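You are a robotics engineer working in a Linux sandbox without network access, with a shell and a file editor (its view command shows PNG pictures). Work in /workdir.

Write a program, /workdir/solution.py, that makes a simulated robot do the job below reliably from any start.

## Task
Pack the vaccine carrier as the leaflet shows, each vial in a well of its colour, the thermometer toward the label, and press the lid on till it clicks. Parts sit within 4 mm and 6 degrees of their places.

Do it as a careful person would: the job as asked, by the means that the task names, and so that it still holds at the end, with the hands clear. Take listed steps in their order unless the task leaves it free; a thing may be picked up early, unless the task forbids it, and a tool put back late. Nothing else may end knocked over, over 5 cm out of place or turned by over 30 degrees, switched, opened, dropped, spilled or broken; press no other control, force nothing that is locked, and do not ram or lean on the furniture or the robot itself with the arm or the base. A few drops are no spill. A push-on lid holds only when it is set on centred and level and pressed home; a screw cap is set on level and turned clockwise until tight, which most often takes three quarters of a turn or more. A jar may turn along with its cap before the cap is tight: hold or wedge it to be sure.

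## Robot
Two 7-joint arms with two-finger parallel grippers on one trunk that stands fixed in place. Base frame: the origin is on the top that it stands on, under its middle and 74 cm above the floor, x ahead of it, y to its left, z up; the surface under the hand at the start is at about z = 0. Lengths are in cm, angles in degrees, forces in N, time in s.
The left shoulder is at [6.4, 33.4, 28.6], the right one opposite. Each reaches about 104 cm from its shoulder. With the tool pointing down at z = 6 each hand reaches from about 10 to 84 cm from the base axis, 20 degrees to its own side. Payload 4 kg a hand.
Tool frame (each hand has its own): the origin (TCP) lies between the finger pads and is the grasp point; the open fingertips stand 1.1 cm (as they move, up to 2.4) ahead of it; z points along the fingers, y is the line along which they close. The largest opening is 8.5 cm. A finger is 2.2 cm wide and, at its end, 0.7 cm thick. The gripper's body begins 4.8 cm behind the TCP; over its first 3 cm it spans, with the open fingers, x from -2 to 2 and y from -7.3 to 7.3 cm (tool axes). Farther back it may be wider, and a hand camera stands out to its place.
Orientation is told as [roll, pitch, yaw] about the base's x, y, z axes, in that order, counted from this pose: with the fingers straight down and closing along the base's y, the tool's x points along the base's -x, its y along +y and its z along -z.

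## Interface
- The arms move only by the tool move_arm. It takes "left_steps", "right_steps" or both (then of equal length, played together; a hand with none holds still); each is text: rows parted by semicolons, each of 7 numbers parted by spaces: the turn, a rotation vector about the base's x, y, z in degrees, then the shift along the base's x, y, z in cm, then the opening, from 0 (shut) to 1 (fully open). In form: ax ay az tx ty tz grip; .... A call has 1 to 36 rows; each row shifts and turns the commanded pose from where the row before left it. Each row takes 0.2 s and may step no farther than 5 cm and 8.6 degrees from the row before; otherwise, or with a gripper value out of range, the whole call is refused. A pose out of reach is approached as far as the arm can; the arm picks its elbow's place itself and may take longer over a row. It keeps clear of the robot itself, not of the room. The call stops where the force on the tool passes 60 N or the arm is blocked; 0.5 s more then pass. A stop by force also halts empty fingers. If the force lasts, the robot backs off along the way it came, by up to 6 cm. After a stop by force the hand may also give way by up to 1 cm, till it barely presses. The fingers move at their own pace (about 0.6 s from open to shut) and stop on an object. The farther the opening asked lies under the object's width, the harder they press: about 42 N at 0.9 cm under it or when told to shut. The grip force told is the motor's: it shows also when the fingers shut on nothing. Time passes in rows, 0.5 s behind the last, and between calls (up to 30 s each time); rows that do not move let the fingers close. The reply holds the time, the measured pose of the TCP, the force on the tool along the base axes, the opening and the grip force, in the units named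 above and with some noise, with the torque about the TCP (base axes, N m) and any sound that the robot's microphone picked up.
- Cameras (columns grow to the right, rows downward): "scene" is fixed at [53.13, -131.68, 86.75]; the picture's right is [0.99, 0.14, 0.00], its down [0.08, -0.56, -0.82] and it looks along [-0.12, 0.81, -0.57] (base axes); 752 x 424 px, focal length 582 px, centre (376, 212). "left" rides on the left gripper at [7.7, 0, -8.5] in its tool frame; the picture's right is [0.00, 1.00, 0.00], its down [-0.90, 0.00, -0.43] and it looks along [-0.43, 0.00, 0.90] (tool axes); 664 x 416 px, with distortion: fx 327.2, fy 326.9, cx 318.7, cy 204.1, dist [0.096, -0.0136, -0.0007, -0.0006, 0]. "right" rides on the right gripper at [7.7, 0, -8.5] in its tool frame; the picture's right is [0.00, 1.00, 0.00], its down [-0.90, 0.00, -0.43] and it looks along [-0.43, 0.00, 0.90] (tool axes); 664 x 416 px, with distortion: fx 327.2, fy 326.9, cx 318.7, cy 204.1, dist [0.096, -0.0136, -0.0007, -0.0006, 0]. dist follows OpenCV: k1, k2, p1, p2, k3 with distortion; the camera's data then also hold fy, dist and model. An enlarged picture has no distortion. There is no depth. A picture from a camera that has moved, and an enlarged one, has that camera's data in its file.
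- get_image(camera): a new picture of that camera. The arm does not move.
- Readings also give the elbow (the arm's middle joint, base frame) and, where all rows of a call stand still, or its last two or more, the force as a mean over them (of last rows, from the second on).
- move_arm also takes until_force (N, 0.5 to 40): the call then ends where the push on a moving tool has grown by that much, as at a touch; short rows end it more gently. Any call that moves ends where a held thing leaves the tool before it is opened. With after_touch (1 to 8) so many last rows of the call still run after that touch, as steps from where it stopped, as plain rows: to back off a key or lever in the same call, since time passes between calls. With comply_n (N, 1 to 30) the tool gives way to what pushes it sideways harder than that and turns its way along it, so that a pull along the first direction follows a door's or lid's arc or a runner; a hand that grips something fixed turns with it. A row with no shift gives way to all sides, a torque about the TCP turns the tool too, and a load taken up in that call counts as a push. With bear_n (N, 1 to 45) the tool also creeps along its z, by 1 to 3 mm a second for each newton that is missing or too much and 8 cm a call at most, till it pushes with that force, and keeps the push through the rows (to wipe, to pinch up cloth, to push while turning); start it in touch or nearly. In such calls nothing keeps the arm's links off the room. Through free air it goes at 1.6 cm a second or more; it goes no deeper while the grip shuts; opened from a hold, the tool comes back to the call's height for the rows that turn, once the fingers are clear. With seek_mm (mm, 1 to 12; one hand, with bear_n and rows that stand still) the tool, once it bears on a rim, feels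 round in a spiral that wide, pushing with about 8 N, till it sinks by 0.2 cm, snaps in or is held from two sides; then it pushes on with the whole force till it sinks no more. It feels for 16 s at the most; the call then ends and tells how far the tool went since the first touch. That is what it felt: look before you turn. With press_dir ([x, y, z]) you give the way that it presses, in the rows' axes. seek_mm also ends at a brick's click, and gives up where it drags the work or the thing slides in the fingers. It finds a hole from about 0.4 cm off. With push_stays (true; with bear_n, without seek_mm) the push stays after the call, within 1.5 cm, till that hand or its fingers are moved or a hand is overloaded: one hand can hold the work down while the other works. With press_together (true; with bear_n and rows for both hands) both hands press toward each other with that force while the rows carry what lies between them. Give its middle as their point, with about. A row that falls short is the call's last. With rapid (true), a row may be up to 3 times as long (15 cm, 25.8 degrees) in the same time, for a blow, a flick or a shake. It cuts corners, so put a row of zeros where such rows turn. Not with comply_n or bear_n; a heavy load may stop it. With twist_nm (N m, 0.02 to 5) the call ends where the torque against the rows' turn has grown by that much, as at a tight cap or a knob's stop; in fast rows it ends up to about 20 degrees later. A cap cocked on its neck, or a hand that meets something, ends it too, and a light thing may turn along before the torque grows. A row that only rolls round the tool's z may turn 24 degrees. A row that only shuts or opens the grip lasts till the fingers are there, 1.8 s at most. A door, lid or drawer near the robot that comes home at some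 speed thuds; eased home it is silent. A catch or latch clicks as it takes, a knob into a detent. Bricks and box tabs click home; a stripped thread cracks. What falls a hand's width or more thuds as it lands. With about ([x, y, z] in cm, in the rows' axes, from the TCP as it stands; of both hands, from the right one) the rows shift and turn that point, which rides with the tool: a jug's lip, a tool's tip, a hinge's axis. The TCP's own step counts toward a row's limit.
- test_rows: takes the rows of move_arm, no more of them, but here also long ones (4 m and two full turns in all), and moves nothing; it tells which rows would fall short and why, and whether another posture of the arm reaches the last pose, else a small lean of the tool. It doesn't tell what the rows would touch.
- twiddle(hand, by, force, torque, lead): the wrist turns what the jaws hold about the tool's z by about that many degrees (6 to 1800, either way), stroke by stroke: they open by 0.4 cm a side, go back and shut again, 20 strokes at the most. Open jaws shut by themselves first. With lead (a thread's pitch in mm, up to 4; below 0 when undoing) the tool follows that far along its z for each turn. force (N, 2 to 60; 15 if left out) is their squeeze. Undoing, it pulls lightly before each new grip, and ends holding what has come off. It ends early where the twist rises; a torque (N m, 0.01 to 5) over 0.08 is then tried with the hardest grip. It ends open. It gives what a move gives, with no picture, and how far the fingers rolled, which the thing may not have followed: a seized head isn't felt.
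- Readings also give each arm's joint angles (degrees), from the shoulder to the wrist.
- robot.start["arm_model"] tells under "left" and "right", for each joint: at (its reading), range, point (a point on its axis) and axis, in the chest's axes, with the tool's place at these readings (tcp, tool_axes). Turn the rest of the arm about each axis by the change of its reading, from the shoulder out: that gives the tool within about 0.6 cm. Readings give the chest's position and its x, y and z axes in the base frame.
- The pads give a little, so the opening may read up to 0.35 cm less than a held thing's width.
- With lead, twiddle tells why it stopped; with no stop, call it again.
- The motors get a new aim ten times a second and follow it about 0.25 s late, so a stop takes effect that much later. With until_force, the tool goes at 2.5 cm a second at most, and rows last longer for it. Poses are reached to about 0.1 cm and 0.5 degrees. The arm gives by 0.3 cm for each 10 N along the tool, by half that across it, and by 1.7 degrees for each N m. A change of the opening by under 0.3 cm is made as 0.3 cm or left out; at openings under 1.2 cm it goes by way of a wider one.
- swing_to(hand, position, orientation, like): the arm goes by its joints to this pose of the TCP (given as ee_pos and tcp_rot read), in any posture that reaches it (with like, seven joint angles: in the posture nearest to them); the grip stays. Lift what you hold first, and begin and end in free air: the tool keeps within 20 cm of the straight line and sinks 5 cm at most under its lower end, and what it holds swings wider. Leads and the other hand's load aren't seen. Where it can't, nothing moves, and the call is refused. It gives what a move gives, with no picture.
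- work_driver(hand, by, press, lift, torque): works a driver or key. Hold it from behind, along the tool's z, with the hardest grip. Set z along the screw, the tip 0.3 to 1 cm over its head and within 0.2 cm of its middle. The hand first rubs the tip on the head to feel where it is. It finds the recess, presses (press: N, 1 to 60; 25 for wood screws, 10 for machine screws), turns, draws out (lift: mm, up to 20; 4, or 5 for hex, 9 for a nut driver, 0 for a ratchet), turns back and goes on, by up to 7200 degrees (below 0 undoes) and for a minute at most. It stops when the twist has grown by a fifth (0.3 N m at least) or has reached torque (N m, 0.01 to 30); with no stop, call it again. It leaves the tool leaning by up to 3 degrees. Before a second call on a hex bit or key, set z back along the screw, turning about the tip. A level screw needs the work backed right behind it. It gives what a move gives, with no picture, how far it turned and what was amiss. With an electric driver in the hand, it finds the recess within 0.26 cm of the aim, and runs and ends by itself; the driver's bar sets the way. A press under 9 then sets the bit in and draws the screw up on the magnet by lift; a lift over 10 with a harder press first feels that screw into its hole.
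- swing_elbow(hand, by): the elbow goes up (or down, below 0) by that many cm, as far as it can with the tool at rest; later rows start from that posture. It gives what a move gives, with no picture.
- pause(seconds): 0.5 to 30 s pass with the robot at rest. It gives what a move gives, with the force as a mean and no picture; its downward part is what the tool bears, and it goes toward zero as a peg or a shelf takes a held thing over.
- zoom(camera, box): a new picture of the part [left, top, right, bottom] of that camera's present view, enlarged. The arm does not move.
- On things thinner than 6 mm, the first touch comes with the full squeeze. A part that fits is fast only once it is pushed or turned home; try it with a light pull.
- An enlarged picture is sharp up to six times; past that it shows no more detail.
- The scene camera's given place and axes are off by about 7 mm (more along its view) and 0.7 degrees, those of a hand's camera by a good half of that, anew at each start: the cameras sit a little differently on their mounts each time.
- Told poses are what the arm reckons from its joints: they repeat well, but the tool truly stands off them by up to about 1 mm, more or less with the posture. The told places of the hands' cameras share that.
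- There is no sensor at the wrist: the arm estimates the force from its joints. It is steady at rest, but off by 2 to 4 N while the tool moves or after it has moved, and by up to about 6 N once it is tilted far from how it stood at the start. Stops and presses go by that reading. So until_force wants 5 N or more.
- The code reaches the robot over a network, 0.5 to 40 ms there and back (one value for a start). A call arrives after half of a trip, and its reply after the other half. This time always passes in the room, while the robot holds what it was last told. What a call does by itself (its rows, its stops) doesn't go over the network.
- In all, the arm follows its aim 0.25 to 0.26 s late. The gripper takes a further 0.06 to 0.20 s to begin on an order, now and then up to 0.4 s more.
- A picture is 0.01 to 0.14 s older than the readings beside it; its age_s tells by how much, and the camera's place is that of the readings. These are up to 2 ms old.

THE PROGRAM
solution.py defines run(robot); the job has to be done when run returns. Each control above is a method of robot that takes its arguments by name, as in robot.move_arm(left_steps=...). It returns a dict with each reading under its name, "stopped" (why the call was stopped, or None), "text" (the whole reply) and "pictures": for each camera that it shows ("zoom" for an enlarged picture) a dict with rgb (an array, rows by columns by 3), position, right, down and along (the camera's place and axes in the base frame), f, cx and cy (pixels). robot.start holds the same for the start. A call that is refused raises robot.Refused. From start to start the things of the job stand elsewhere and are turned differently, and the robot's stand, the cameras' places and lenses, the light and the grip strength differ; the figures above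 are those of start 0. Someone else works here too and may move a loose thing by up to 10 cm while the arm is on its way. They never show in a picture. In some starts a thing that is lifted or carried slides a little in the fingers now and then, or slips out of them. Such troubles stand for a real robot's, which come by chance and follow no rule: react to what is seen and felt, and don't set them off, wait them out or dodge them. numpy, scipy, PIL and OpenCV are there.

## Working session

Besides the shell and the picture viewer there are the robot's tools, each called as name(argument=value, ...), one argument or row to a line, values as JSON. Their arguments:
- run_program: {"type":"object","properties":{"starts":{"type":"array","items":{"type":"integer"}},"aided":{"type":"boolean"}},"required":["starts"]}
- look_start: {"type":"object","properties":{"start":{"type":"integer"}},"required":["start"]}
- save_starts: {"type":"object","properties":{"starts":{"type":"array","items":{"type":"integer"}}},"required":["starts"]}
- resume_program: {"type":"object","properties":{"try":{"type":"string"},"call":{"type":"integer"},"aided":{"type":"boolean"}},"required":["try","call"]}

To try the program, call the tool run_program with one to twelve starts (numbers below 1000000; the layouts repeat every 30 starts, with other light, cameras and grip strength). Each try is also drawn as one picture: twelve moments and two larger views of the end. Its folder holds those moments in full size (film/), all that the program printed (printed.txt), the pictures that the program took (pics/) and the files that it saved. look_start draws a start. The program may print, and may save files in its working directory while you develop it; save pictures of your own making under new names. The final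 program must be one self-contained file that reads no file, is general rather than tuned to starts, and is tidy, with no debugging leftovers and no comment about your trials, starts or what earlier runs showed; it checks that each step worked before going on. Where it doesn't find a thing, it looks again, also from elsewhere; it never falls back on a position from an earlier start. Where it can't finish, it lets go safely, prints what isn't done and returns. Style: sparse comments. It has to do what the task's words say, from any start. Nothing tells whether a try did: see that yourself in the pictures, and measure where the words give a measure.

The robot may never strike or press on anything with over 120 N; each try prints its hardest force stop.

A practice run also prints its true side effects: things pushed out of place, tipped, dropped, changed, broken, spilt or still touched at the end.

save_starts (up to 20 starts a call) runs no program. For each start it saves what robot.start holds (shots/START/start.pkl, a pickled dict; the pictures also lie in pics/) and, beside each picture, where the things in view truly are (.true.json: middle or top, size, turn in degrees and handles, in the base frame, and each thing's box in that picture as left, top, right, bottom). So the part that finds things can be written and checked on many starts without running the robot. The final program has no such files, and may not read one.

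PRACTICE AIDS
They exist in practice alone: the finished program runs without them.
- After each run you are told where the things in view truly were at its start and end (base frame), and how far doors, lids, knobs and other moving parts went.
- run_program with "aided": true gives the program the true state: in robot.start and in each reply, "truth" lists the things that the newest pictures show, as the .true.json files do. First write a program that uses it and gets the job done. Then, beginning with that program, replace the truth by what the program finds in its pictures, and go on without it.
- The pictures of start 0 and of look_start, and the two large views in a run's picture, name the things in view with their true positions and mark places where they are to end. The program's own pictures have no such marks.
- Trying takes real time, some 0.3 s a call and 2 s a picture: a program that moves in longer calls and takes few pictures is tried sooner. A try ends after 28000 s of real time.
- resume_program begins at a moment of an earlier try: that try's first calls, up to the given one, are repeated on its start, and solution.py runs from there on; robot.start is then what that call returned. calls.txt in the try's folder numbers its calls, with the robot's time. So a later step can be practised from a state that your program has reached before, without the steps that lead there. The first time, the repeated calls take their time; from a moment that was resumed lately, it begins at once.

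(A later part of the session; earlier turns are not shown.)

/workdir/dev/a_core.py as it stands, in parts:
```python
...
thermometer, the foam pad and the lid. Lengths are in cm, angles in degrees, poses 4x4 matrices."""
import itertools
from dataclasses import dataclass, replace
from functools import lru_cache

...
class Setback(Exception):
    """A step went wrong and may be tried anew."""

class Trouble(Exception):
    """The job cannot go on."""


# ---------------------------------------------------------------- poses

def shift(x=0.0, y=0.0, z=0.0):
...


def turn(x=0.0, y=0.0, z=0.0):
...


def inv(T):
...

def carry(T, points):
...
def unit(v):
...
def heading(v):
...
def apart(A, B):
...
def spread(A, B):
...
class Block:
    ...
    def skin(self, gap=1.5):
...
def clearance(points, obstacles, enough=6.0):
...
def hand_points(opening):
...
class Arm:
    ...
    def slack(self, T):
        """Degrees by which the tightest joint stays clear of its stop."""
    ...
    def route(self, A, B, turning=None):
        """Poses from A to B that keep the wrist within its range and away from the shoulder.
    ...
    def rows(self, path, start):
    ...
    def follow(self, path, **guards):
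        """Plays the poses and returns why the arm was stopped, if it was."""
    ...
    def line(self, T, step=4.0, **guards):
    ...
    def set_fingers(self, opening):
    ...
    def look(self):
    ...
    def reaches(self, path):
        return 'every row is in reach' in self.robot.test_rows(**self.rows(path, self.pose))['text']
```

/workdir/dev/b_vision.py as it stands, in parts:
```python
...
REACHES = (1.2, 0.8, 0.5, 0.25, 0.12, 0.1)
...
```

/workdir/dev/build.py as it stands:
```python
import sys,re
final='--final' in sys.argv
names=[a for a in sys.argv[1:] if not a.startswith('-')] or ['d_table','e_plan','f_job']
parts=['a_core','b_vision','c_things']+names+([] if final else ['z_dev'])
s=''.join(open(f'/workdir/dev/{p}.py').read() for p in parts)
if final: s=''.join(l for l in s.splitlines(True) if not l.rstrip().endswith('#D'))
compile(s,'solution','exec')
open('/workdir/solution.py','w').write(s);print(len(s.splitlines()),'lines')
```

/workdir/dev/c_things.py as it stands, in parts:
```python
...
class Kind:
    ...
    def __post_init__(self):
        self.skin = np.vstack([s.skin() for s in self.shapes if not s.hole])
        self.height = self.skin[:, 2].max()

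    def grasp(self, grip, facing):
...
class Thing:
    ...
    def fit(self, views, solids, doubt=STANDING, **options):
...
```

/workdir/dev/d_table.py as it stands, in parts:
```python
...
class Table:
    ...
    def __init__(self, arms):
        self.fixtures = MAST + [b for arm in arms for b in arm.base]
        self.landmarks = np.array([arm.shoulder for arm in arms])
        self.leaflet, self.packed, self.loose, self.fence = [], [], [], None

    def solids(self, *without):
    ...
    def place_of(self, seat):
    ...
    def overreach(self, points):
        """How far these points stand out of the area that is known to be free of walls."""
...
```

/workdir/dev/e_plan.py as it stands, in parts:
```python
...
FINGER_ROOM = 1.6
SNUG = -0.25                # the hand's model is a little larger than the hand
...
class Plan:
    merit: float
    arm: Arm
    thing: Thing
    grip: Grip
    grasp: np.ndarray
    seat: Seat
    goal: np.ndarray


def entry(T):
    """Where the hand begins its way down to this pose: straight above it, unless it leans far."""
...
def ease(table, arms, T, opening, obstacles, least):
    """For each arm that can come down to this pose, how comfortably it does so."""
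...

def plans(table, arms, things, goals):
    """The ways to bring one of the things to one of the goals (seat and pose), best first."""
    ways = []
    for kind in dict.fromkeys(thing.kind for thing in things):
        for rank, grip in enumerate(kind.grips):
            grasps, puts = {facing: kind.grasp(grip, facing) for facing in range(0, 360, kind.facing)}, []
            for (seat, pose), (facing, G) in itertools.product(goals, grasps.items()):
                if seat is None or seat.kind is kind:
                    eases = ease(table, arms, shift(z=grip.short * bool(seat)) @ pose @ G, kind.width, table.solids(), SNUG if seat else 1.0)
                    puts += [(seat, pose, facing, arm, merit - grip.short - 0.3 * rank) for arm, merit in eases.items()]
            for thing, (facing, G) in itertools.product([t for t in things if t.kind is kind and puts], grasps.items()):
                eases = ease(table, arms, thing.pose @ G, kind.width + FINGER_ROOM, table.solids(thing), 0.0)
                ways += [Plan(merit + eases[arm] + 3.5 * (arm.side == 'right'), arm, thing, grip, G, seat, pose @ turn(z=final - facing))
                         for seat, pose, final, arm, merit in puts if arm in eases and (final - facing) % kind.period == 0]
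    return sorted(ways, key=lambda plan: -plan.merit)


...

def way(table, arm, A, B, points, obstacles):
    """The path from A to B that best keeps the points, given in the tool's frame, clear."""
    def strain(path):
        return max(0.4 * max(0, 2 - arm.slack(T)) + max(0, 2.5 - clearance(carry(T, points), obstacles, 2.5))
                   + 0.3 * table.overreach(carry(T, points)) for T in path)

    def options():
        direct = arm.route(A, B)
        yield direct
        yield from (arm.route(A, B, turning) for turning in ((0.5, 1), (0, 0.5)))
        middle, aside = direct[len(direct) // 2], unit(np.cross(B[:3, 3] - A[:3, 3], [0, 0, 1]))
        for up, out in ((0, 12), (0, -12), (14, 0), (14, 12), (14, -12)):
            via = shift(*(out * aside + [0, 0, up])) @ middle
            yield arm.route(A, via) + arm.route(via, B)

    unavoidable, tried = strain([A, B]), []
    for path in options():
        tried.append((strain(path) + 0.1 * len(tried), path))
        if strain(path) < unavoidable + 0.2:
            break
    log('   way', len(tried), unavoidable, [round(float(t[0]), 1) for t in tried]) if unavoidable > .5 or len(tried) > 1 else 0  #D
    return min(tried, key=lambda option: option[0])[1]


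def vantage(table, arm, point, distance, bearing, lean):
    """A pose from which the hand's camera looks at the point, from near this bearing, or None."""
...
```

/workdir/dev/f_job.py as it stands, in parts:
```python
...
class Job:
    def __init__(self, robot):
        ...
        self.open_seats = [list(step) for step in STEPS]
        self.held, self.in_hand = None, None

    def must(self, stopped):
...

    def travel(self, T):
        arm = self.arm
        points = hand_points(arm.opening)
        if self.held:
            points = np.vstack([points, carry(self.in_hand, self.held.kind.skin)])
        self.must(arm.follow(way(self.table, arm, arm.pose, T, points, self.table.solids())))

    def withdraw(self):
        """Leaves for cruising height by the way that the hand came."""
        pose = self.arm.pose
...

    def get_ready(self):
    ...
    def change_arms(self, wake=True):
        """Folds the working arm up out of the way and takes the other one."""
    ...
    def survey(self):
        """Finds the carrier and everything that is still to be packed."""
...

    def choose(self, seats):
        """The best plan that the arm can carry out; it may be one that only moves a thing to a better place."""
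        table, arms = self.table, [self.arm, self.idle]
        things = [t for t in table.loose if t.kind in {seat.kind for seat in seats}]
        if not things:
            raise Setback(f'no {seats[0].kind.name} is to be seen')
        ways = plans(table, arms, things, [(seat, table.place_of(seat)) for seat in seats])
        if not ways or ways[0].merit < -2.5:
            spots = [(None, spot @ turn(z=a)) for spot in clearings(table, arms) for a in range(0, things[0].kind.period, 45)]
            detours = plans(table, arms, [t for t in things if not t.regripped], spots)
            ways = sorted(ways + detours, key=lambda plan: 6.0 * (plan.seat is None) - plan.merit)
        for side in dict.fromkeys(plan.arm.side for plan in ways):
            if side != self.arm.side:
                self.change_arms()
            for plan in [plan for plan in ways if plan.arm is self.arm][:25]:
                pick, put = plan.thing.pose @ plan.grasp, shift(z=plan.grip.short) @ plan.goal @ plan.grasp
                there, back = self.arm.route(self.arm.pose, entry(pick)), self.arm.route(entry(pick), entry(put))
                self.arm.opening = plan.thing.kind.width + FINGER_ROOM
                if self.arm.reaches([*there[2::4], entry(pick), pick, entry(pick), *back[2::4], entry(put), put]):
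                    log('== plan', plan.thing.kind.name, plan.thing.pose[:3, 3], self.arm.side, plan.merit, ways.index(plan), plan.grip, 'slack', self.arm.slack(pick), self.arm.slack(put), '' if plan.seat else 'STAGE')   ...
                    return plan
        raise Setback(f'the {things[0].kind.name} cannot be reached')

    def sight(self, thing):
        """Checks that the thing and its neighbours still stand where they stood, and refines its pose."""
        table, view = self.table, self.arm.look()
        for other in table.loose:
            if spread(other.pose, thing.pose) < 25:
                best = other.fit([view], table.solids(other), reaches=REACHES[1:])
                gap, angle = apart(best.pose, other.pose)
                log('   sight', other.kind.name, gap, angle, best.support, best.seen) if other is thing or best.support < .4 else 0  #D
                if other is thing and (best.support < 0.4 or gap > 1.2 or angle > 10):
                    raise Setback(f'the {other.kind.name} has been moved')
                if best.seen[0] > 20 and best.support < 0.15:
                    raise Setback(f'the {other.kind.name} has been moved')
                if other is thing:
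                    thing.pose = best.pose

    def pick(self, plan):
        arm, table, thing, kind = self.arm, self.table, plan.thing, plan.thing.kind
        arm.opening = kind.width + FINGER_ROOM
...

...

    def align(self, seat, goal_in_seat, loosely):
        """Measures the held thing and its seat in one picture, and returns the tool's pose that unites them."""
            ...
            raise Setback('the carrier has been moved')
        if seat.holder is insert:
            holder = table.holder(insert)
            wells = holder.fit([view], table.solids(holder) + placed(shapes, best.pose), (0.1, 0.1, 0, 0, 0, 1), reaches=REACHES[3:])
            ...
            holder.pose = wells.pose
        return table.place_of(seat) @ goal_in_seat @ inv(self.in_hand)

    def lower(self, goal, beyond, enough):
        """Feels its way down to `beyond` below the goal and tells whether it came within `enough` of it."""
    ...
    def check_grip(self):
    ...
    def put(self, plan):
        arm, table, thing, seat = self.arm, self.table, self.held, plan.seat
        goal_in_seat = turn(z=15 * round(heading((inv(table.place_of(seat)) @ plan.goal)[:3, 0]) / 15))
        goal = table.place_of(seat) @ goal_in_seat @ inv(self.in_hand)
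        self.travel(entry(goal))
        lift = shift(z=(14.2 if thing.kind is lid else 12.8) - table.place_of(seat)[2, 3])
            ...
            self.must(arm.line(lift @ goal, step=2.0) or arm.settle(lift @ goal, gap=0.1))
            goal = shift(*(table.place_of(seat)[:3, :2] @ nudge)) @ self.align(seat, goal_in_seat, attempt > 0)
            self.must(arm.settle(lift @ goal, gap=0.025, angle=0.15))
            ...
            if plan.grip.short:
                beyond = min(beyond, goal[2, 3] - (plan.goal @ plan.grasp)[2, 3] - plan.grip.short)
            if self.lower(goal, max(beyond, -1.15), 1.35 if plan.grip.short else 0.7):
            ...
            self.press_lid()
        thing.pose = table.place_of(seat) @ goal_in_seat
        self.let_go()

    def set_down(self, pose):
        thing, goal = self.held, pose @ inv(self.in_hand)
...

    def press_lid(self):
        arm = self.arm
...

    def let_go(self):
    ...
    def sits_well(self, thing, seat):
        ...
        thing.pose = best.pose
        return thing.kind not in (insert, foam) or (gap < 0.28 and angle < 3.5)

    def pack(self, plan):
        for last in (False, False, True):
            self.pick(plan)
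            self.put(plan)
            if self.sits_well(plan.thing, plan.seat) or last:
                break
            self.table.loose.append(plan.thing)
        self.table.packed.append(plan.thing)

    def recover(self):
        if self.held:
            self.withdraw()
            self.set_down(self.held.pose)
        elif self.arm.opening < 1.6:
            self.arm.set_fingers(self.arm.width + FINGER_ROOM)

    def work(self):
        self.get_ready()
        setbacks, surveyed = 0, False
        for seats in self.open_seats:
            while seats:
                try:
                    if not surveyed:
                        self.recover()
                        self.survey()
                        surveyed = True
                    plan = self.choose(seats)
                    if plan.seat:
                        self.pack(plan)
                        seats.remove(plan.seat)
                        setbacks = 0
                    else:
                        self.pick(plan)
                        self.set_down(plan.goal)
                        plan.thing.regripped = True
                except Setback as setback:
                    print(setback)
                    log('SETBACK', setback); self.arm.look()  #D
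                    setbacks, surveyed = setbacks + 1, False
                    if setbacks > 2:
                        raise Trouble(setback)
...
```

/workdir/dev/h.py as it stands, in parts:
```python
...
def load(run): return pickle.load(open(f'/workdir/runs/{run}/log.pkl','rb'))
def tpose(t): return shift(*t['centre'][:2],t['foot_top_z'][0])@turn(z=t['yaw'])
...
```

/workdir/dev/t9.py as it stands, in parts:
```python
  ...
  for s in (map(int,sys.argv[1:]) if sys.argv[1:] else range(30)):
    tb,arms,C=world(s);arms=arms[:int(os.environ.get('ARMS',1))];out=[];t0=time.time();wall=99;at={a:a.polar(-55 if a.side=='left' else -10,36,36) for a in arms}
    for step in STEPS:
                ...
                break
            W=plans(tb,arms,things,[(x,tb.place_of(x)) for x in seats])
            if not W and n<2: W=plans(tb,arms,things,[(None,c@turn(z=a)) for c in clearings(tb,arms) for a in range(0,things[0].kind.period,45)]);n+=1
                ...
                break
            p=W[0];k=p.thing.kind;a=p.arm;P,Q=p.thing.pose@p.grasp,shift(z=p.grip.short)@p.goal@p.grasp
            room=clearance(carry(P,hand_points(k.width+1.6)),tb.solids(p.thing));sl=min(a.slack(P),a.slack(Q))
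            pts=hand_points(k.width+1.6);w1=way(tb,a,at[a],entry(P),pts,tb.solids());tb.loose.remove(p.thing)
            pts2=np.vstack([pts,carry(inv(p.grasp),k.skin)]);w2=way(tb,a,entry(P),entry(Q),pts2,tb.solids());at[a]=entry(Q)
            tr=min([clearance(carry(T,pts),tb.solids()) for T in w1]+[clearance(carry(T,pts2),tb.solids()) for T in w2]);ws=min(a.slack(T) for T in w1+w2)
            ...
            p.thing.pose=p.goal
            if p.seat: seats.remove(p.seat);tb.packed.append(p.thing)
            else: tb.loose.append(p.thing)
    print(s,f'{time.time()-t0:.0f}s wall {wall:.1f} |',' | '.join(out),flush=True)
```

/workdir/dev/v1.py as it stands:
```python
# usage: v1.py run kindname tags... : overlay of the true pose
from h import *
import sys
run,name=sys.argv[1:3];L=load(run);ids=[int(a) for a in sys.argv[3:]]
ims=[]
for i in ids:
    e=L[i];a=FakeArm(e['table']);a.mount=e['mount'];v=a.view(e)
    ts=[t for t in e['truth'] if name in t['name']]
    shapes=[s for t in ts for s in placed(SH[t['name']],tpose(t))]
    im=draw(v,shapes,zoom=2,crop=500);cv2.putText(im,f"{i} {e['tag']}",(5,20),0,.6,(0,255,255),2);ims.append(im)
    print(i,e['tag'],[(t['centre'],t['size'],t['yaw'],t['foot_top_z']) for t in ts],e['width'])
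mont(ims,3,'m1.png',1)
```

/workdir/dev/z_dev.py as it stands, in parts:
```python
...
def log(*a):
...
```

```bash
cd /workdir/dev && python3 - <<'E'
s=open('c_things.py').read()
s=s.replace("self.skin = np.vstack([s.skin() for s in self.shapes if not s.hole])","self.skin = np.vstack([[s.pose[:3, 3], *s.skin()] for s in self.shapes if not s.hole])")
open('c_things.py','w').write(s)
s=open('e_plan.py').read()
a=s.index('def plans(');b=s.index('def way(')
s=s[:a]+'''def plans(table, arms, things, seats):
    """The ways to bring one of the things to one of the seats, best first. A plan without a seat
    only takes a thing out of a tight spot, so that it can be gripped anew."""
    ways = []
    for kind in dict.fromkeys(thing.kind for thing in things):
        for rank, grip in enumerate(kind.grips):
            grasps, puts = {facing: kind.grasp(grip, facing) for facing in range(0, 360, kind.facing)}, []
            for seat, (facing, G) in itertools.product([s for s in seats if s.kind is kind], grasps.items()):
                eases = ease(table, arms, shift(z=grip.short) @ table.place_of(seat) @ G, kind.width, table.solids(), SNUG)
                puts += [(seat, facing, arm, merit - grip.short - 0.3 * rank) for arm, merit in eases.items()]
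            for thing, (facing, G) in itertools.product([t for t in things if t.kind is kind], grasps.items()):
                for arm, merit in ease(table, arms, thing.pose @ G, kind.width + FINGER_ROOM, table.solids(thing), 0.0).items():
                    merit += 3.5 * (arm.side == 'right')
                    ways += [Plan(merit + more, arm, thing, grip, G, seat, turn(z=final - facing))
                             for seat, final, by, more in puts if by is arm and (final - facing) % kind.period == 0]
                    if table.vacated and not thing.regripped:
                        ways.append(Plan(merit - 8.0 - 0.1 * rank, arm, thing, grip, G))
    return sorted(ways, key=lambda plan: -plan.merit)


def resting_place(table, arm, thing, in_hand):
    """The roomiest pose, among the places that things have left, at which the held thing can be set down."""
    def comfort(pose):
        room = clearance(carry(pose, thing.kind.skin), table.solids(), 10.0)
        eases = ease(table, [arm], pose @ inv(in_hand), thing.kind.width + 1, table.solids(), 0.0)
        return eases[arm] + 0.4 * room if eases and room > 1 else -np.inf

    others = [spot @ turn(z=a) for spot in table.vacated for a in range(0, 360, 30) if thing.kind is not lid]
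    return max([thing.pose, *others], key=comfort)


'''+s[b:]
s=s.replace("    seat: Seat\n    goal: np.ndarray\n","    seat: Seat = None\n    in_seat: np.ndarray = None\n")
open('e_plan.py','w').write(s)
s=open('d_table.py').read()
s=s.replace("self.leaflet, self.packed, self.loose, self.fence = [], [], [], None","self.leaflet, self.packed, self.loose, self.vacated, self.fence = [], [], [], [], None")
open('d_table.py','w').write(s)

s=open('f_job.py').read()
a=s.index('    def choose(');b=s.index('    def pick(')
s=s[:a]+'''    def choose(self, seats):
        """The best plan that the arm can carry out."""
        table = self.table
        things = [t for t in table.loose if t.kind in {seat.kind for seat in seats}]
        if not things:
            raise Setback(f'no {seats[0].kind.name} is to be seen')
        ways = plans(table, [self.arm, self.idle], things, seats)
        for side in dict.fromkeys(plan.arm.side for plan in ways):
            if side != self.arm.side:
                self.change_arms()
            arm = self.arm
            for plan in [plan for plan in ways if plan.arm is arm][:25]:
                pick = plan.thing.pose @ plan.grasp
                path = [*arm.route(arm.pose, entry(pick))[2::4], entry(pick), pick]
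                if plan.seat:
                    put = shift(z=plan.grip.short) @ table.place_of(plan.seat) @ plan.in_seat @ plan.grasp
                    path += [entry(pick), *arm.route(entry(pick), entry(put))[2::4], entry(put), put]
                arm.opening = plan.thing.kind.width + FINGER_ROOM
                if arm.reaches(path):
                    log('== plan', plan.thing.kind.name, plan.thing.pose[:3, 3], arm.side, plan.merit, ways.index(plan), 'lean', plan.grip.lean, plan.grip.aside, 'slack', arm.slack(pick), arm.slack(put) if plan.seat else 'STAGE')  #D
                    return plan
        raise Setback(f'the {things[0].kind.name} cannot be reached')

    def sight(self, thing):
        """Checks that the thing and its neighbours still stand where they stood, and refines its pose."""
        table, view = self.table, self.arm.look()
        best = thing.fit([view], table.solids(thing), reaches=REACHES[1:])
        gap, angle = apart(best.pose, thing.pose)
        log('   sight', gap, angle, best.support, best.seen)  #D
        if best.support < 0.4 or gap > 1.2 or angle > 10:
            raise Setback(f'the {thing.kind.name} has been moved')
        thing.pose = best.pose
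        for other in table.loose:
            if other is not thing and spread(other.pose, thing.pose) < 25 and not self.setbacks:
                best = other.fit([view], table.solids(other), reaches=REACHES[1:])
                log('   neighbour', other.kind.name, best.support, best.seen) if best.support < .3 and best.seen[0] > 12 else 0  #D
                if best.seen[0] > 20 and best.support < 0.1:
                    raise Setback(f'the {other.kind.name} has been moved')

'''+s[b:]
s=s.replace("""        goal_in_seat = turn(z=15 * round(heading((inv(table.place_of(seat)) @ plan.goal)[:3, 0]) / 15))
        goal = table.place_of(seat) @ goal_in_seat @ inv(self.in_hand)
""","""        goal = table.place_of(seat) @ plan.in_seat @ inv(self.in_hand)
""")
s=s.replace("self.align(seat, goal_in_seat, attempt > 0)","self.align(plan, attempt > 0)").replace("def align(self, seat, goal_in_seat, loosely):","def align(self, plan, loosely):")
s=s.replace("        if seat.holder is insert:\n","        if plan.seat.holder is insert:\n").replace("return table.place_of(seat) @ goal_in_seat @ inv(self.in_hand)","return table.place_of(plan.seat) @ plan.in_seat @ inv(self.in_hand)")
s=s.replace("(plan.goal @ plan.grasp)[2, 3]","(table.place_of(seat) @ plan.grasp)[2, 3]").replace("thing.pose = table.place_of(seat) @ goal_in_seat","thing.pose = table.place_of(seat) @ plan.in_seat")
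a=s.index('    def set_down(');b=s.index('    def press_lid(')
s=s[:a]+'''    def set_aside(self):
        thing = self.held
        self.withdraw()
        pose = resting_place(self.table, self.arm, thing, self.in_hand)
        log('   aside', pose[:3, 3])  #D
        self.travel(entry(pose @ inv(self.in_hand)))
        self.check_grip()
        self.must(self.arm.line(shift(z=6) @ pose @ inv(self.in_hand), step=2.0))
        if not self.lower(pose @ inv(self.in_hand), 1.5, 1.5):
            raise Setback(f'the {thing.kind.name} cannot be set down')
        thing.pose, thing.regripped = pose, True
        self.table.loose.append(thing)
        self.let_go()

'''+s[b:]
s=s.replace("return thing.kind not in (insert, foam) or (gap < 0.28 and angle < 3.5)","return thing.kind is not insert or (gap < 0.28 and angle < 3.5)")
a=s.index('    def pack(')
s=s[:a]+'''    def pack(self, plan):
        table, thing = self.table, plan.thing
        place = shift(*thing.pose[:2, 3])
        for last in (False, False, True):
            self.pick(plan)
            self.put(plan)
            if self.sits_well(thing, plan.seat) or last:
                break
            table.loose.append(thing)
        table.packed.append(thing)
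        # Ice packs may have stood in a rack.
        if thing.kind is not ice_pack:
            table.vacated.append(place)

    def free_the_hand(self):
        if self.held:
            self.set_aside()
        elif self.arm.opening < self.arm.width - 0.05 or self.arm.opening < 1.6:
            self.arm.set_fingers(self.arm.width + FINGER_ROOM)
        self.withdraw()

    def work(self):
        self.get_ready()
        for seats in self.open_seats:
            surveyed = bool(self.table.loose)
            while seats:
                try:
                    if not surveyed:
                        self.free_the_hand()
                        self.survey()
                        surveyed = True
                    plan = self.choose(seats)
                    if plan.seat:
                        self.pack(plan)
                        seats.remove(plan.seat)
                        self.setbacks = 0
                    else:
                        self.pick(plan)
                        self.set_aside()
                except (Setback, self.arm.robot.Refused) as setback:
                    print(f'Setback: {setback}.')
                    log('SETBACK', setback); self.arm.look()  #D
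                    self.setbacks, surveyed = self.setbacks + 1, False
                    if self.setbacks > 2:
                        raise


def run(robot):
    job = Job(robot)
    try:
        job.work()
        print('The carrier is packed and its lid has clicked shut.')
    except (Setback, robot.Refused):
        print('Giving up. Not packed:', ', '.join(seat.kind.name for seats in job.open_seats for seat in seats))
        with suppress(Setback, robot.Refused):
            job.free_the_hand()
'''
s=s.replace("        self.held, self.in_hand = None, None\n","        self.held, self.in_hand, self.setbacks = None, None, 0\n")
open('f_job.py','w').write(s)
s=open('a_core.py').read()
s=s.replace('''class Trouble(Exception):
    """The job cannot go on."""


''','').replace("import itertools\n","import itertools\nfrom contextlib import suppress\n")
open('a_core.py','w').write(s)
s=open('t9.py').read()
s=s.replace("W=plans(tb,arms,things,[(x,tb.place_of(x)) for x in seats])","W=plans(tb,arms,things,seats)")
import re
s=re.sub(r"            if not W and n<2.*\n","",s)
s=s.replace("p=W[0];k=p.thing.kind;a=p.arm;","p=W[0];k=p.thing.kind;a=p.arm;tb.loose.remove(p.thing);p.goal=tb.place_of(p.seat)@p.in_seat if p.seat else resting_place(tb,a,p.thing,inv(p.grasp));tb.loose.append(p.thing);old=shift(*p.thing.pose[:2,3]);")
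s=s.replace("if p.seat: seats.remove(p.seat);tb.packed.append(p.thing)","if p.seat: seats.remove(p.seat);tb.packed.append(p.thing);tb.vacated+=[old]*(k is not ice_pack)").replace("else: tb.loose.append(p.thing)","else: tb.loose.append(p.thing);p.thing.regripped=True").replace("os.environ.get('ARMS',1)","os.environ.get('ARMS',2)")
open('t9.py','w').write(s)
E
python3 build.py; (python3 t9.py $(seq 0 14) > o1.txt &  python3 t9.py $(seq 15 29) > o2.txt; wait); cat o1.txt o2.txt | grep -E ":[lr] |NONE" | sed -E 's/\| -?[0-9]+ //g'
```

```text
1318 lines
0 15s wall 6.9 | vacc:r l-19 a0 r1.0 s23 t6.0 w20 | dilu:r l-38 a0 r1.1 s3 t6.0 w15 STAGE[13. -7.] | dilu:l l27 a0 r3.0 s24 t5.0 w27 | foam:r l-33 a0 r4.4 s18 t6.0 w28
2 17s wall 9.1 | dilu:l l27 a0 r1.8 s23 t6.0 w26
3 16s wall 10.2 | vacc:r l-19 a0 r2.5 s14 t1.1 w15
5 15s wall 4.9 | vacc:r l27 a0 r0.7 s8 t6.0 w17 | dilu:r l27 a0 r0.8 s5 t6.0 w12 | vacc:r l10 a0 r0.5 s3 t6.0 w12
7 14s wall 7.7 | dilu:r l-45 a0 r0.5 s8 t5.4 w25 STAGE[34. 22.] | 19
8 18s wall 3.8 | ice :r l22 a3 r0.8 s10 t1.9 w19 | dilu:l l27 a0 r2.6 s29 t6.0 w25
9 17s wall 5.4 | dilu:l l10 a0 r1.3 s42 t2.9 w32
10 15s wall 1.0 | dilu:l l-19 a0 r1.6 s17 t2.0 w17
11 12s wall 9.6 | dilu:r l19 a0 r0.2 s3 t4.9 w19
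12 17s wall 3.2 | dilu:l l27 a0 r2.0 s14 t3.5 w25
13 21s wall 7.2 | dilu:l l27 a0 r2.7 s20 t6.0 w36
16 18s wall 4.7 | ice :r l-33 a0 r2.1 s14 t1.9 w28 | 19
18 14s wall 4.0 | vacc:l l27 a0 r2.1 s22 t5.7 w23
19 15s wall 7.0 | dilu:l l27 a0 r0.5 s30 t1.1 w38
20 15s wall 7.9 | vacc:l l10 a0 r1.3 s39 t1.5 w34
21 16s wall 9.8 | vacc:l l27 a0 r3.0 s21 t4.8 w25 | lid:r l0.0 a0 r6.0 s20 t1.4 w28
22 14s wall 3.4 | vacc:l l27 a0 r1.1 s22 t1.9 w26 | -19
24 17s wall 5.9 | ice :r l22 a3 r0.4 s11 t1.9 w20 | dilu:l l27 a0 r2.3 s25 t6.0 w28 | vacc:l l27 a0 r0.3 s28 t-3.5 w20
25 18s wall 7.4 | dilu:l l27 a0 r3.0 s32 t6.0 w31
27 16s wall 6.0 | vacc:l l27 a0 r2.2 s26 t6.0 w20
28 17s wall 6.8 | dilu:l l27 a0 r1.8 s30 t6.0 w26
29 15s wall 10.6 | dilu:r l27 a0 r0.4 s5 t6.0 w20
```

```bash
cd /workdir/dev && python3 - <<'E'
s=open('e_plan.py').read()
s=s.replace("(seat, facing, arm, merit - grip.short - 0.3 * rank)","(seat, facing, arm, 0.5 * (merit - grip.short) - 0.2 * rank)")
s=s.replace("merit += 3.5 * (arm.side == 'right')","merit += 3.0 * (arm.side == 'right')").replace("merit - 8.0 - 0.1 * rank","merit - 5.0 - 0.1 * rank")
a=s.index('def way(');b=s.index('def vantage(')
s=s[:a]+'''def way(table, arm, A, B, points):
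    """The path from A to B that best keeps the points, given in the tool's frame, clear; None if none does."""
    obstacles = table.solids()

    def strain(path):
        room = min(clearance(carry(T, points), obstacles, 2.5) for T in path)
        return (np.inf if room < least else 2.5 - room + 0.4 * max(0, 2 - min(arm.slack(T) for T in path))
                + 0.3 * max(table.overreach(carry(T, points)) for T in path))

    def options():
        direct = arm.route(A, B)
        yield direct
        yield from (arm.route(A, B, turning) for turning in ((0.5, 1), (0, 0.5)))
        middle, aside = direct[len(direct) // 2], unit(np.cross(B[:3, 3] - A[:3, 3], [0, 0, 1]))
        for up, out in ((0, 12), (0, -12), (14, 0), (14, 12), (14, -12)):
            via = shift(*(out * aside + [0, 0, up])) @ middle
            yield arm.route(A, via) + arm.route(via, B)
        for hub in (carry(thing.pose, [0, 0, 30]) for thing in table.packed[:1]):
            first, second = (shift(*(hub - T[:3, 3])) @ T for T in (A, B))
            yield arm.route(A, first) + arm.route(first, second) + arm.route(second, B)

    least = min(0.5, *(clearance(carry(T, points), obstacles) - 0.3 for T in (A, B)))
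    unavoidable, tried = strain([A, B]), []
    for path in options():
        tried.append((strain(path) + 0.1 * len(tried), path))
        if tried[-1][0] < unavoidable + 0.1 * len(tried) + 0.1:
            break
    cost, path = min(tried, key=lambda option: option[0])
    log('   way', len(tried), unavoidable, [round(float(t[0]), 1) for t in tried]) if cost > 1.2 else 0  #D
    return path if cost < unavoidable + 4 else None


'''+s[b:]
open('e_plan.py','w').write(s)
s=open('t9.py').read()
s=s.replace(",pts,tb.solids());",",pts);").replace(",pts2,tb.solids());",",pts2);")
s=s.replace("            tr=min(","            if w1 is None or w2 is None: out.append(f'NOWAY {w1 is None} {w2 is None}');w1=w1 or [P];w2=w2 or [P]\n            tr=min(")
open('t9.py','w').write(s)
s=open('f_job.py').read()
a=s.index('    def travel(');b=s.index('    def withdraw(')
s=s[:a]+'''    def travel(self, T):
        arm = self.arm
        points = hand_points(arm.opening)
        if self.held:
            points = np.vstack([points, carry(self.in_hand, self.held.kind.skin)])
        path = way(self.table, arm, arm.pose, T, points)
        self.must(arm.follow(path) if path else 'there is no free way')

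'''+s[b:]
a=s.index("            arm = self.arm\n            for plan in [plan");b=s.index("        raise Setback(f'the {things[0].kind.name} cannot be reached')")
s=s[:a]+'''            for plan in [plan for plan in ways if plan.arm is self.arm][:25]:
                if self.feasible(plan):
                    log('== plan', plan.thing.kind.name, plan.thing.pose[:3, 3], side, plan.merit, ways.index(plan), 'lean', plan.grip.lean, plan.grip.aside, '' if plan.seat else 'STAGE')  #D
                    return plan
'''+s[b:]
s=s.replace('''    def choose(self, seats):''','''    def feasible(self, plan):
        arm, table, thing = self.arm, self.table, plan.thing
        arm.opening = thing.kind.width + FINGER_ROOM
        points, pick = hand_points(arm.opening), thing.pose @ plan.grasp
        legs = [way(table, arm, arm.pose, entry(pick), points), [pick] * 3]
        if plan.seat:
            put = shift(z=plan.grip.short) @ table.place_of(plan.seat) @ plan.in_seat @ plan.grasp
            points = np.vstack([points, carry(inv(plan.grasp), thing.kind.skin)])
            legs += [[entry(pick)], way(table, arm, entry(pick), entry(put), points), [put]]
        return all(legs) and arm.reaches([T for leg in legs for T in leg[::-4][::-1]])

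    def choose(self, seats):''').replace("[pick] * 3]","[pick]]")
open('f_job.py','w').write(s)
E
python3 build.py; (python3 t9.py $(seq 0 14) > o1.txt &  python3 t9.py $(seq 15 29) > o2.txt; wait); cat o1.txt o2.txt | grep -E ":[lr] |NO" | sed -E 's/\| -?[0-9]+ //g'
```

```text
1331 lines
0 14s wall 6.9 | vacc:r l-19 a0 r1.0 s23 t6.0 w20 | dilu:r l-38 a0 r1.1 s3 t6.0 w15 STAGE[13. -7.] | foam:r l-33 a0 r4.4 s18 t6.0 w28
3 15s wall 10.2 | vacc:r l-19 a0 r2.5 s14 t1.1 w15
5 14s wall 4.9 | vacc:r l27 a0 r0.7 s8 t6.0 w17 | vacc:l l10 a0 r2.4 s34 t4.4 w19
6 18s wall 8.9 | foam:r l-33 a0 r2.8 s21 t6.0 w27
7 13s wall 7.7 | dilu:r l-45 a0 r0.5 s8 t5.4 w25 STAGE[34. 22.] | 19
8 17s wall 3.8 | ice :r l-22 a-3 r0.8 s19 t2.0 w25 | -10
9 14s wall 5.4 | dilu:l l10 a0 r1.3 s42 t2.9 w32
10 13s wall 1.0 | dilu:l l-19 a0 r1.6 s17 t2.0 w17
11 11s wall 9.6 | dilu:r l19 a0 r0.2 s3 t4.9 w19
16 17s wall 4.7 | ice :r l-33 a0 r2.1 s14 t1.9 w16 | 19
19 15s wall 7.0 | dilu:l l27 a0 r0.5 s30 t1.1 w38
20 14s wall 7.9 | vacc:l l10 a0 r1.3 s39 t1.5 w34
21 16s wall 9.8 | lid:r l0.0 a0 r6.0 s20 t1.4 w28
22 15s wall 3.4 | vacc:r l-10 a0 r1.0 s4 t6.0 w21
24 15s wall 5.9 | ice :r l22 a3 r0.4 s11 t1.9 w20 | vacc:l l-19 a0 r1.4 s16 t2.0 w24
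```

```bash
cd /workdir/dev && python3 - <<'E'
s=open('a_core.py').read()
s=s.replace("""        return 'every row is in reach' in self.robot.test_rows(**self.rows(path, self.pose))['text']""","""        with suppress(self.robot.Refused):
            return 'every row is in reach' in self.robot.test_rows(**self.rows(path, self.pose))['text']
        return False""")
open('a_core.py','w').write(s)
E
python3 build.py
```

```text
1333 lines
```

run_program(
  starts=[0],
  aided=true,
)

```text
start 0: the program ran to its end; ended at 681 s after 421 calls; force stops 0; side effects: none; picture: runs/018_start0/film.png
truly, at the start (base frame, cm): ice pack middle [48.8, -23.4, 5.2], turned 51.0 degrees; ice pack middle [53.4, -27.2, 5.2], turned 51.0 degrees; ice pack middle [58.0, -57.1, 4.8], turned -44.0 degrees; ice pack middle [46.6, -50.0, 4.8], turned -49.0 degrees; vial insert middle [13.1, -7.0, 3.6], turned -28.0 degrees; vaccine vial middle [9.2, 2.5, 2.5], turned 22.0 degrees; vaccine vial middle [16.9, 14.0, 2.5], turned 66.0 degrees; diluent vial middle [13.7, -27.5, 2.5], turned -5.0 degrees; diluent vial middle [22.4, 1.5, 2.5], turned 18.0 degrees; thermometer middle [10.7, 9.1, 3.4], turned -14.0 degrees; foam pad middle [24.0, -42.3, 1.7], turned -159.0 degrees; carrier lid middle [43.5, 7.6, 4.6], turned -142.0 degrees; ice pack rack middle [55.7, -29.1, 1.3], turned -39.0 degrees; vaccine carrier middle [31.5, -18.0, 4.9], turned -45.0 degrees; leaflet middle [73.3, -18.6, 13.3], turned -53.0 degrees
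truly, at the end (base frame, cm): ice pack middle [36.4, -22.9, 6.8], turned -135.0 degrees; ice pack middle [26.7, -13.1, 6.8], turned -135.0 degrees; ice pack middle [26.6, -22.9, 6.8], turned 135.0 degrees; ice pack middle [36.2, -13.2, 6.8], turned 135.0 degrees; carrier lid middle [31.5, -18.0, 13.3], turned -45.0 degrees; vaccine carrier middle [31.5, -18.0, 4.9], turned -45.0 degrees; ice pack rack middle [55.7, -29.1, 1.3], turned -39.0 degrees; leaflet middle [73.3, -18.6, 13.3], turned -53.0 degrees
Setback: the right arm was stopped: stopped in row 9 (right hand): the held thing left the tool; the commanded pose is now the measured one.
The carrier is packed and its lid has clicked shut.
```

```bash
cd /workdir/runs/018_start0 && grep -v -E '^  #|passed over|found' log.txt | cut -c1-150 | sed -n '1,3p;/== plan.*vial \[/,$p'
```

```text
calibrated right [31.47, -18.07, -0.0] 0.84 [0.37, -0.19, -0.18] [0.52, -0.47, 0.29]
label [0.0, 0.0, 0.0, 0.16]
stock [('lid', 43.6, 7.6, 0.1), ('ice pack', 46.6, -50.1, 0.1), ('ice pack', 57.9, -57.2, 0.1), ('ice pack', 48.8, -23.5, 0.5), ('ice pack', 53.5, -27
== plan diluent vial [22.51, 1.52, 0.04] right 4.97 0 lean 27 0.0 
   sight 0.11 0.0 1.0 [18]
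   sight 0.1 0.0 0.84 [32]
   grip 2.39 41.7
   gripped [-0.01, 0.04, -0.0] 0.65 [37]
   in hand [-0.03, -0.0, 0.09] [-0.0, -0.02, 0.0] 0.88 [26] w 2.39
   carrier [-0.06, 0.03] -0.14 0.69 [269]
   wells [-0.06, 0.03] -0.04 0.78 [46]
   lower 6 0.13 [0.02, 0.02] [1.5, -1.5, 2.4] w 2.39
   carrier [-0.01, -0.01] 0.03 0.69 [439]
   inspect [0.06, 0.23] 0.0 0.58 [10]
== plan vaccine vial [16.88, 14.17, -0.03] right 4.37 0 lean 27 0.0 
   sight 0.23 0.0 1.0 [17]
   sight 0.08 0.0 0.82 [34]
   grip 2.39 41.6
   gripped [0.01, -0.05, 0.01] 0.7 [33]
   in hand [0.01, 0.01, -0.0] [-0.0, 0.02, -0.0] 0.92 [24] w 2.39
   carrier [0.12, -0.11] 0.06 0.77 [295]
   wells [0.05, 0.03] 0.42 0.74 [42]
   lower 6 -0.03 [0.05, 0.01] [2.5, -0.3, 0.8] w 2.39
   carrier [0.03, 0.04] -0.1 0.79 [486]
   inspect [0.04, -0.18] 0.0 0.5 [9]
== plan vaccine vial [9.16, 2.64, 0.02] right 3.04 0 lean -19 0.0 
   sight 0.2 0.0 0.85 [33]
   sight 0.14 0.0 0.96 [53]
   grip 2.13 42.3
   gripped [-0.1, 0.01, 0.03] 0.76 [42]
   in hand [-0.15, 0.0, 0.08] [0.01, 0.46, 0.0] 0.98 [44] w 2.13
   carrier [-0.13, 0.08] 0.54 0.52 [279]
   wells [0.02, -0.06] -0.44 0.68 [120]
   lower 6 1.65 [-0.01, 0.05] [2.6, 0.4, 1.0] w 2.13
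   lower 9 0.87 [0.04, -0.01] [3.3, -0.8, 0.5] w 2.13
   carrier [0.1, -0.09] -0.8 0.47 [211]
   inspect [-0.02, 0.08] 0.0 0.96 [23]
== plan diluent vial [13.65, -27.48, 0.02] right -2.28 1 lean -38 0.0 STAGE
   sight 0.14 0.0 0.9 [29]
   sight 0.18 0.0 0.89 [55]
   grip 2.13 41.3
   gripped [-0.06, 0.03, 0.05] 0.63 [46]
   aside [13.17, -6.93, 0.0]
   lower 6 0.02 [0.06, 0.01] [1.7, -0.6, 3.2] w 2.13
== plan diluent vial [13.17, -6.93, 0.0] right 3.2 0 lean -19 0.0 
   sight 0.27 0.0 0.7 [33]
   sight 0.14 0.0 0.92 [53]
   grip 2.08 41.8
   gripped [-0.1, 0.03, 0.03] 0.76 [42]
   in hand [-0.14, -0.02, 0.07] [0.0, 0.2, -0.0] 0.86 [43] w 2.08
   carrier [-0.11, 0.06] 0.57 0.45 [251]
   wells [-0.02, 0.12] -0.17 0.57 [108]
   lower 6 0.81 [-0.03, 0.01] [2.5, -2.5, 1.0] w 2.08
   carrier [-0.1, 0.06] -0.57 0.47 [222]
   inspect [-0.04, -0.19] 0.0 0.68 [25]
== plan thermometer [10.73, 9.18, 0.04] right 5.35 0 lean 0 0.0 
   sight 0.19 0.44 1.0 [30]
   sight 0.13 1.13 0.97 [58]
   grip 1.2 42.4
   gripped [-0.04, 0.02, -0.0] 0.88 [40]
   in hand [-0.09, 0.01, 0.07] [-0.02, 0.57, -0.01] 0.98 [41] w 1.2
   carrier [0.16, -0.07] 0.51 0.51 [349]
   wells [-0.06, -0.07] -0.11 0.63 [105]
   lower 6 1.81 [-0.01, -0.05] [2.5, -0.7, 1.3] w 1.2
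   lower 9 0.11 [-0.02, 0.0] [2.8, -0.2, 3.0] w 1.2
   carrier [0.03, -0.02] -0.08 0.61 [402]
   inspect [-0.01, 0.04] 0.62 0.86 [28]
== plan foam pad [23.93, -42.41, 0.14] right 5.17 0 lean -33 0.0 
   sight 0.01 0.15 0.91 [101]
   sight 0.13 0.0 0.89 [160]
   grip 1.69 3.7
   gripped [0.04, 0.19, -0.03] 0.47 [133]
SETBACK the right arm was stopped: stopped in row 9 (right hand): the held thing left the tool; the commanded pose is now the measured one
   aside [16.88, 14.17, 0.0]
   lower 6 -1.5 [-0.04, 0.01] [1.8, -0.5, -1.1] w 1.56
   carrier [-0.03, 0.05] -0.08 0.74 [373, 175, 11, 16, 150, 111, 323]
stock [('lid', 43.6, 7.5, 0.2), ('foam pad', 31.4, -39.6, -0.1)] 1
== plan foam pad [31.43, -39.58, -0.13] right 5.48 0 lean -12 0.0 
   sight 0.17 0.2 0.81 [114]
   sight 0.11 0.06 0.61 [137]
   grip 1.69 3.2
   gripped [-0.07, 0.06, 0.01] 0.57 [117]
   in hand [-0.0, -0.07, 0.0] [0.02, 0.16, -0.04] 0.62 [115] w 1.61
   carrier [-0.03, -0.13] 0.22 0.52 [171]
   lower 6 -0.13 [0.05, -0.03] [2.9, -1.6, 0.1] w 1.61
   carrier [0.05, 0.05] -0.15 0.74 [266]
   inspect [0.11, -0.06] 0.12 0.84 [147]
== plan lid [43.61, 7.53, 0.18] right 6.32 0 lean 0.0 0.0 
   sight 0.03 0.01 0.92 [253]
   sight 0.1 0.08 0.92 [227]
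   grip 1.56 41.8
   gripped [-0.67, -0.0, -0.0] 0.68 [151]
   in hand [-0.16, -0.0, 0.07] [-0.01, 0.07, 0.12] 0.69 [147] w 1.56
   lower 6 0.77 [0.04, -0.07] [6.1, -0.9, -0.8] w 1.56
   lower 9 0.71 [0.02, 0.0] [4.4, -2.8, 1.6] w 1.56
   in hand [-0.58, 0.0, -0.01] [0.1, -1.5, -0.05] 0.82 [155] w 1.56
   lower 6 0.38 [-0.0, 0.06] [4.6, 0.2, -0.8] w 1.56
   press 32 [31.46, -18.08, 17.88] [4.0, -0.2, 0.6] True
   inspect [0.19, 0.08] 0.02 0.67 [236]
```

```bash
cd /workdir/dev && grep -A22 "== plan lid" ../runs/018_start0/log.txt | grep '#'; python3 - <<'E'
from h import *
L=load('018_start0')
for i in range(len(L)-6,len(L)):
    e=L[i];t=[t for t in e['truth'] if 'lid' in t['name']][0];q=inv(e['pose'])@tpose(t);print(i,e['tag'],t['centre'],t['yaw'],t['size'],t['foot_top_z'],q[:3,3].round(2),e['pose'][:3,3].round(2))
E
N=$(grep -c '^  #' ../runs/018_start0/log.txt); python3 v1.py 018_start0 lid $((N-6)) $((N-5)) $((N-4)) $((N-3)) $((N-2)) $((N-1)) > /dev/null
```

```text
  #82 sight cpu 55.69
  #83 sight cpu 55.85
  #84 pick cpu 56.03
  #85 align cpu 56.23
  #86 align cpu 56.42
  #87 sits_well cpu 56.61
82 sight [43.5, 7.6, 4.6] -142.0 [21.0, 21.0, 9.2] [0.0, 9.2] [ 0.08 -0.2  23.96] [43.56  7.6  23.96]
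83 sight [43.5, 7.6, 4.6] -142.0 [21.0, 21.0, 9.2] [0.0, 9.2] [-0.06 -0.15 13.93] [43.65  7.5  13.93]
84 pick [43.5, 7.6, 4.6] -142.0 [21.0, 21.0, 9.2] [0.0, 9.2] [-0.04 -0.11  9.22] [43.59  7.57  9.22]
85 align [31.0, -17.6, 18.7] -45.0 [21.0, 21.0, 9.2] [14.0, 23.3] [0.   0.03 9.24] [ 30.96 -17.62  23.24]
86 align [31.1, -17.8, 18.6] -45.0 [21.0, 21.0, 9.2] [13.6, 23.5] [-0.08  0.    9.54] [ 30.99 -17.72  23.14]
87 sits_well [31.5, -18.0, 13.3] -45.0 [21.0, 21.0, 9.2] [8.7, 17.9] [-0.35  0.13 15.24] [ 31.44 -18.13  23.94]
```

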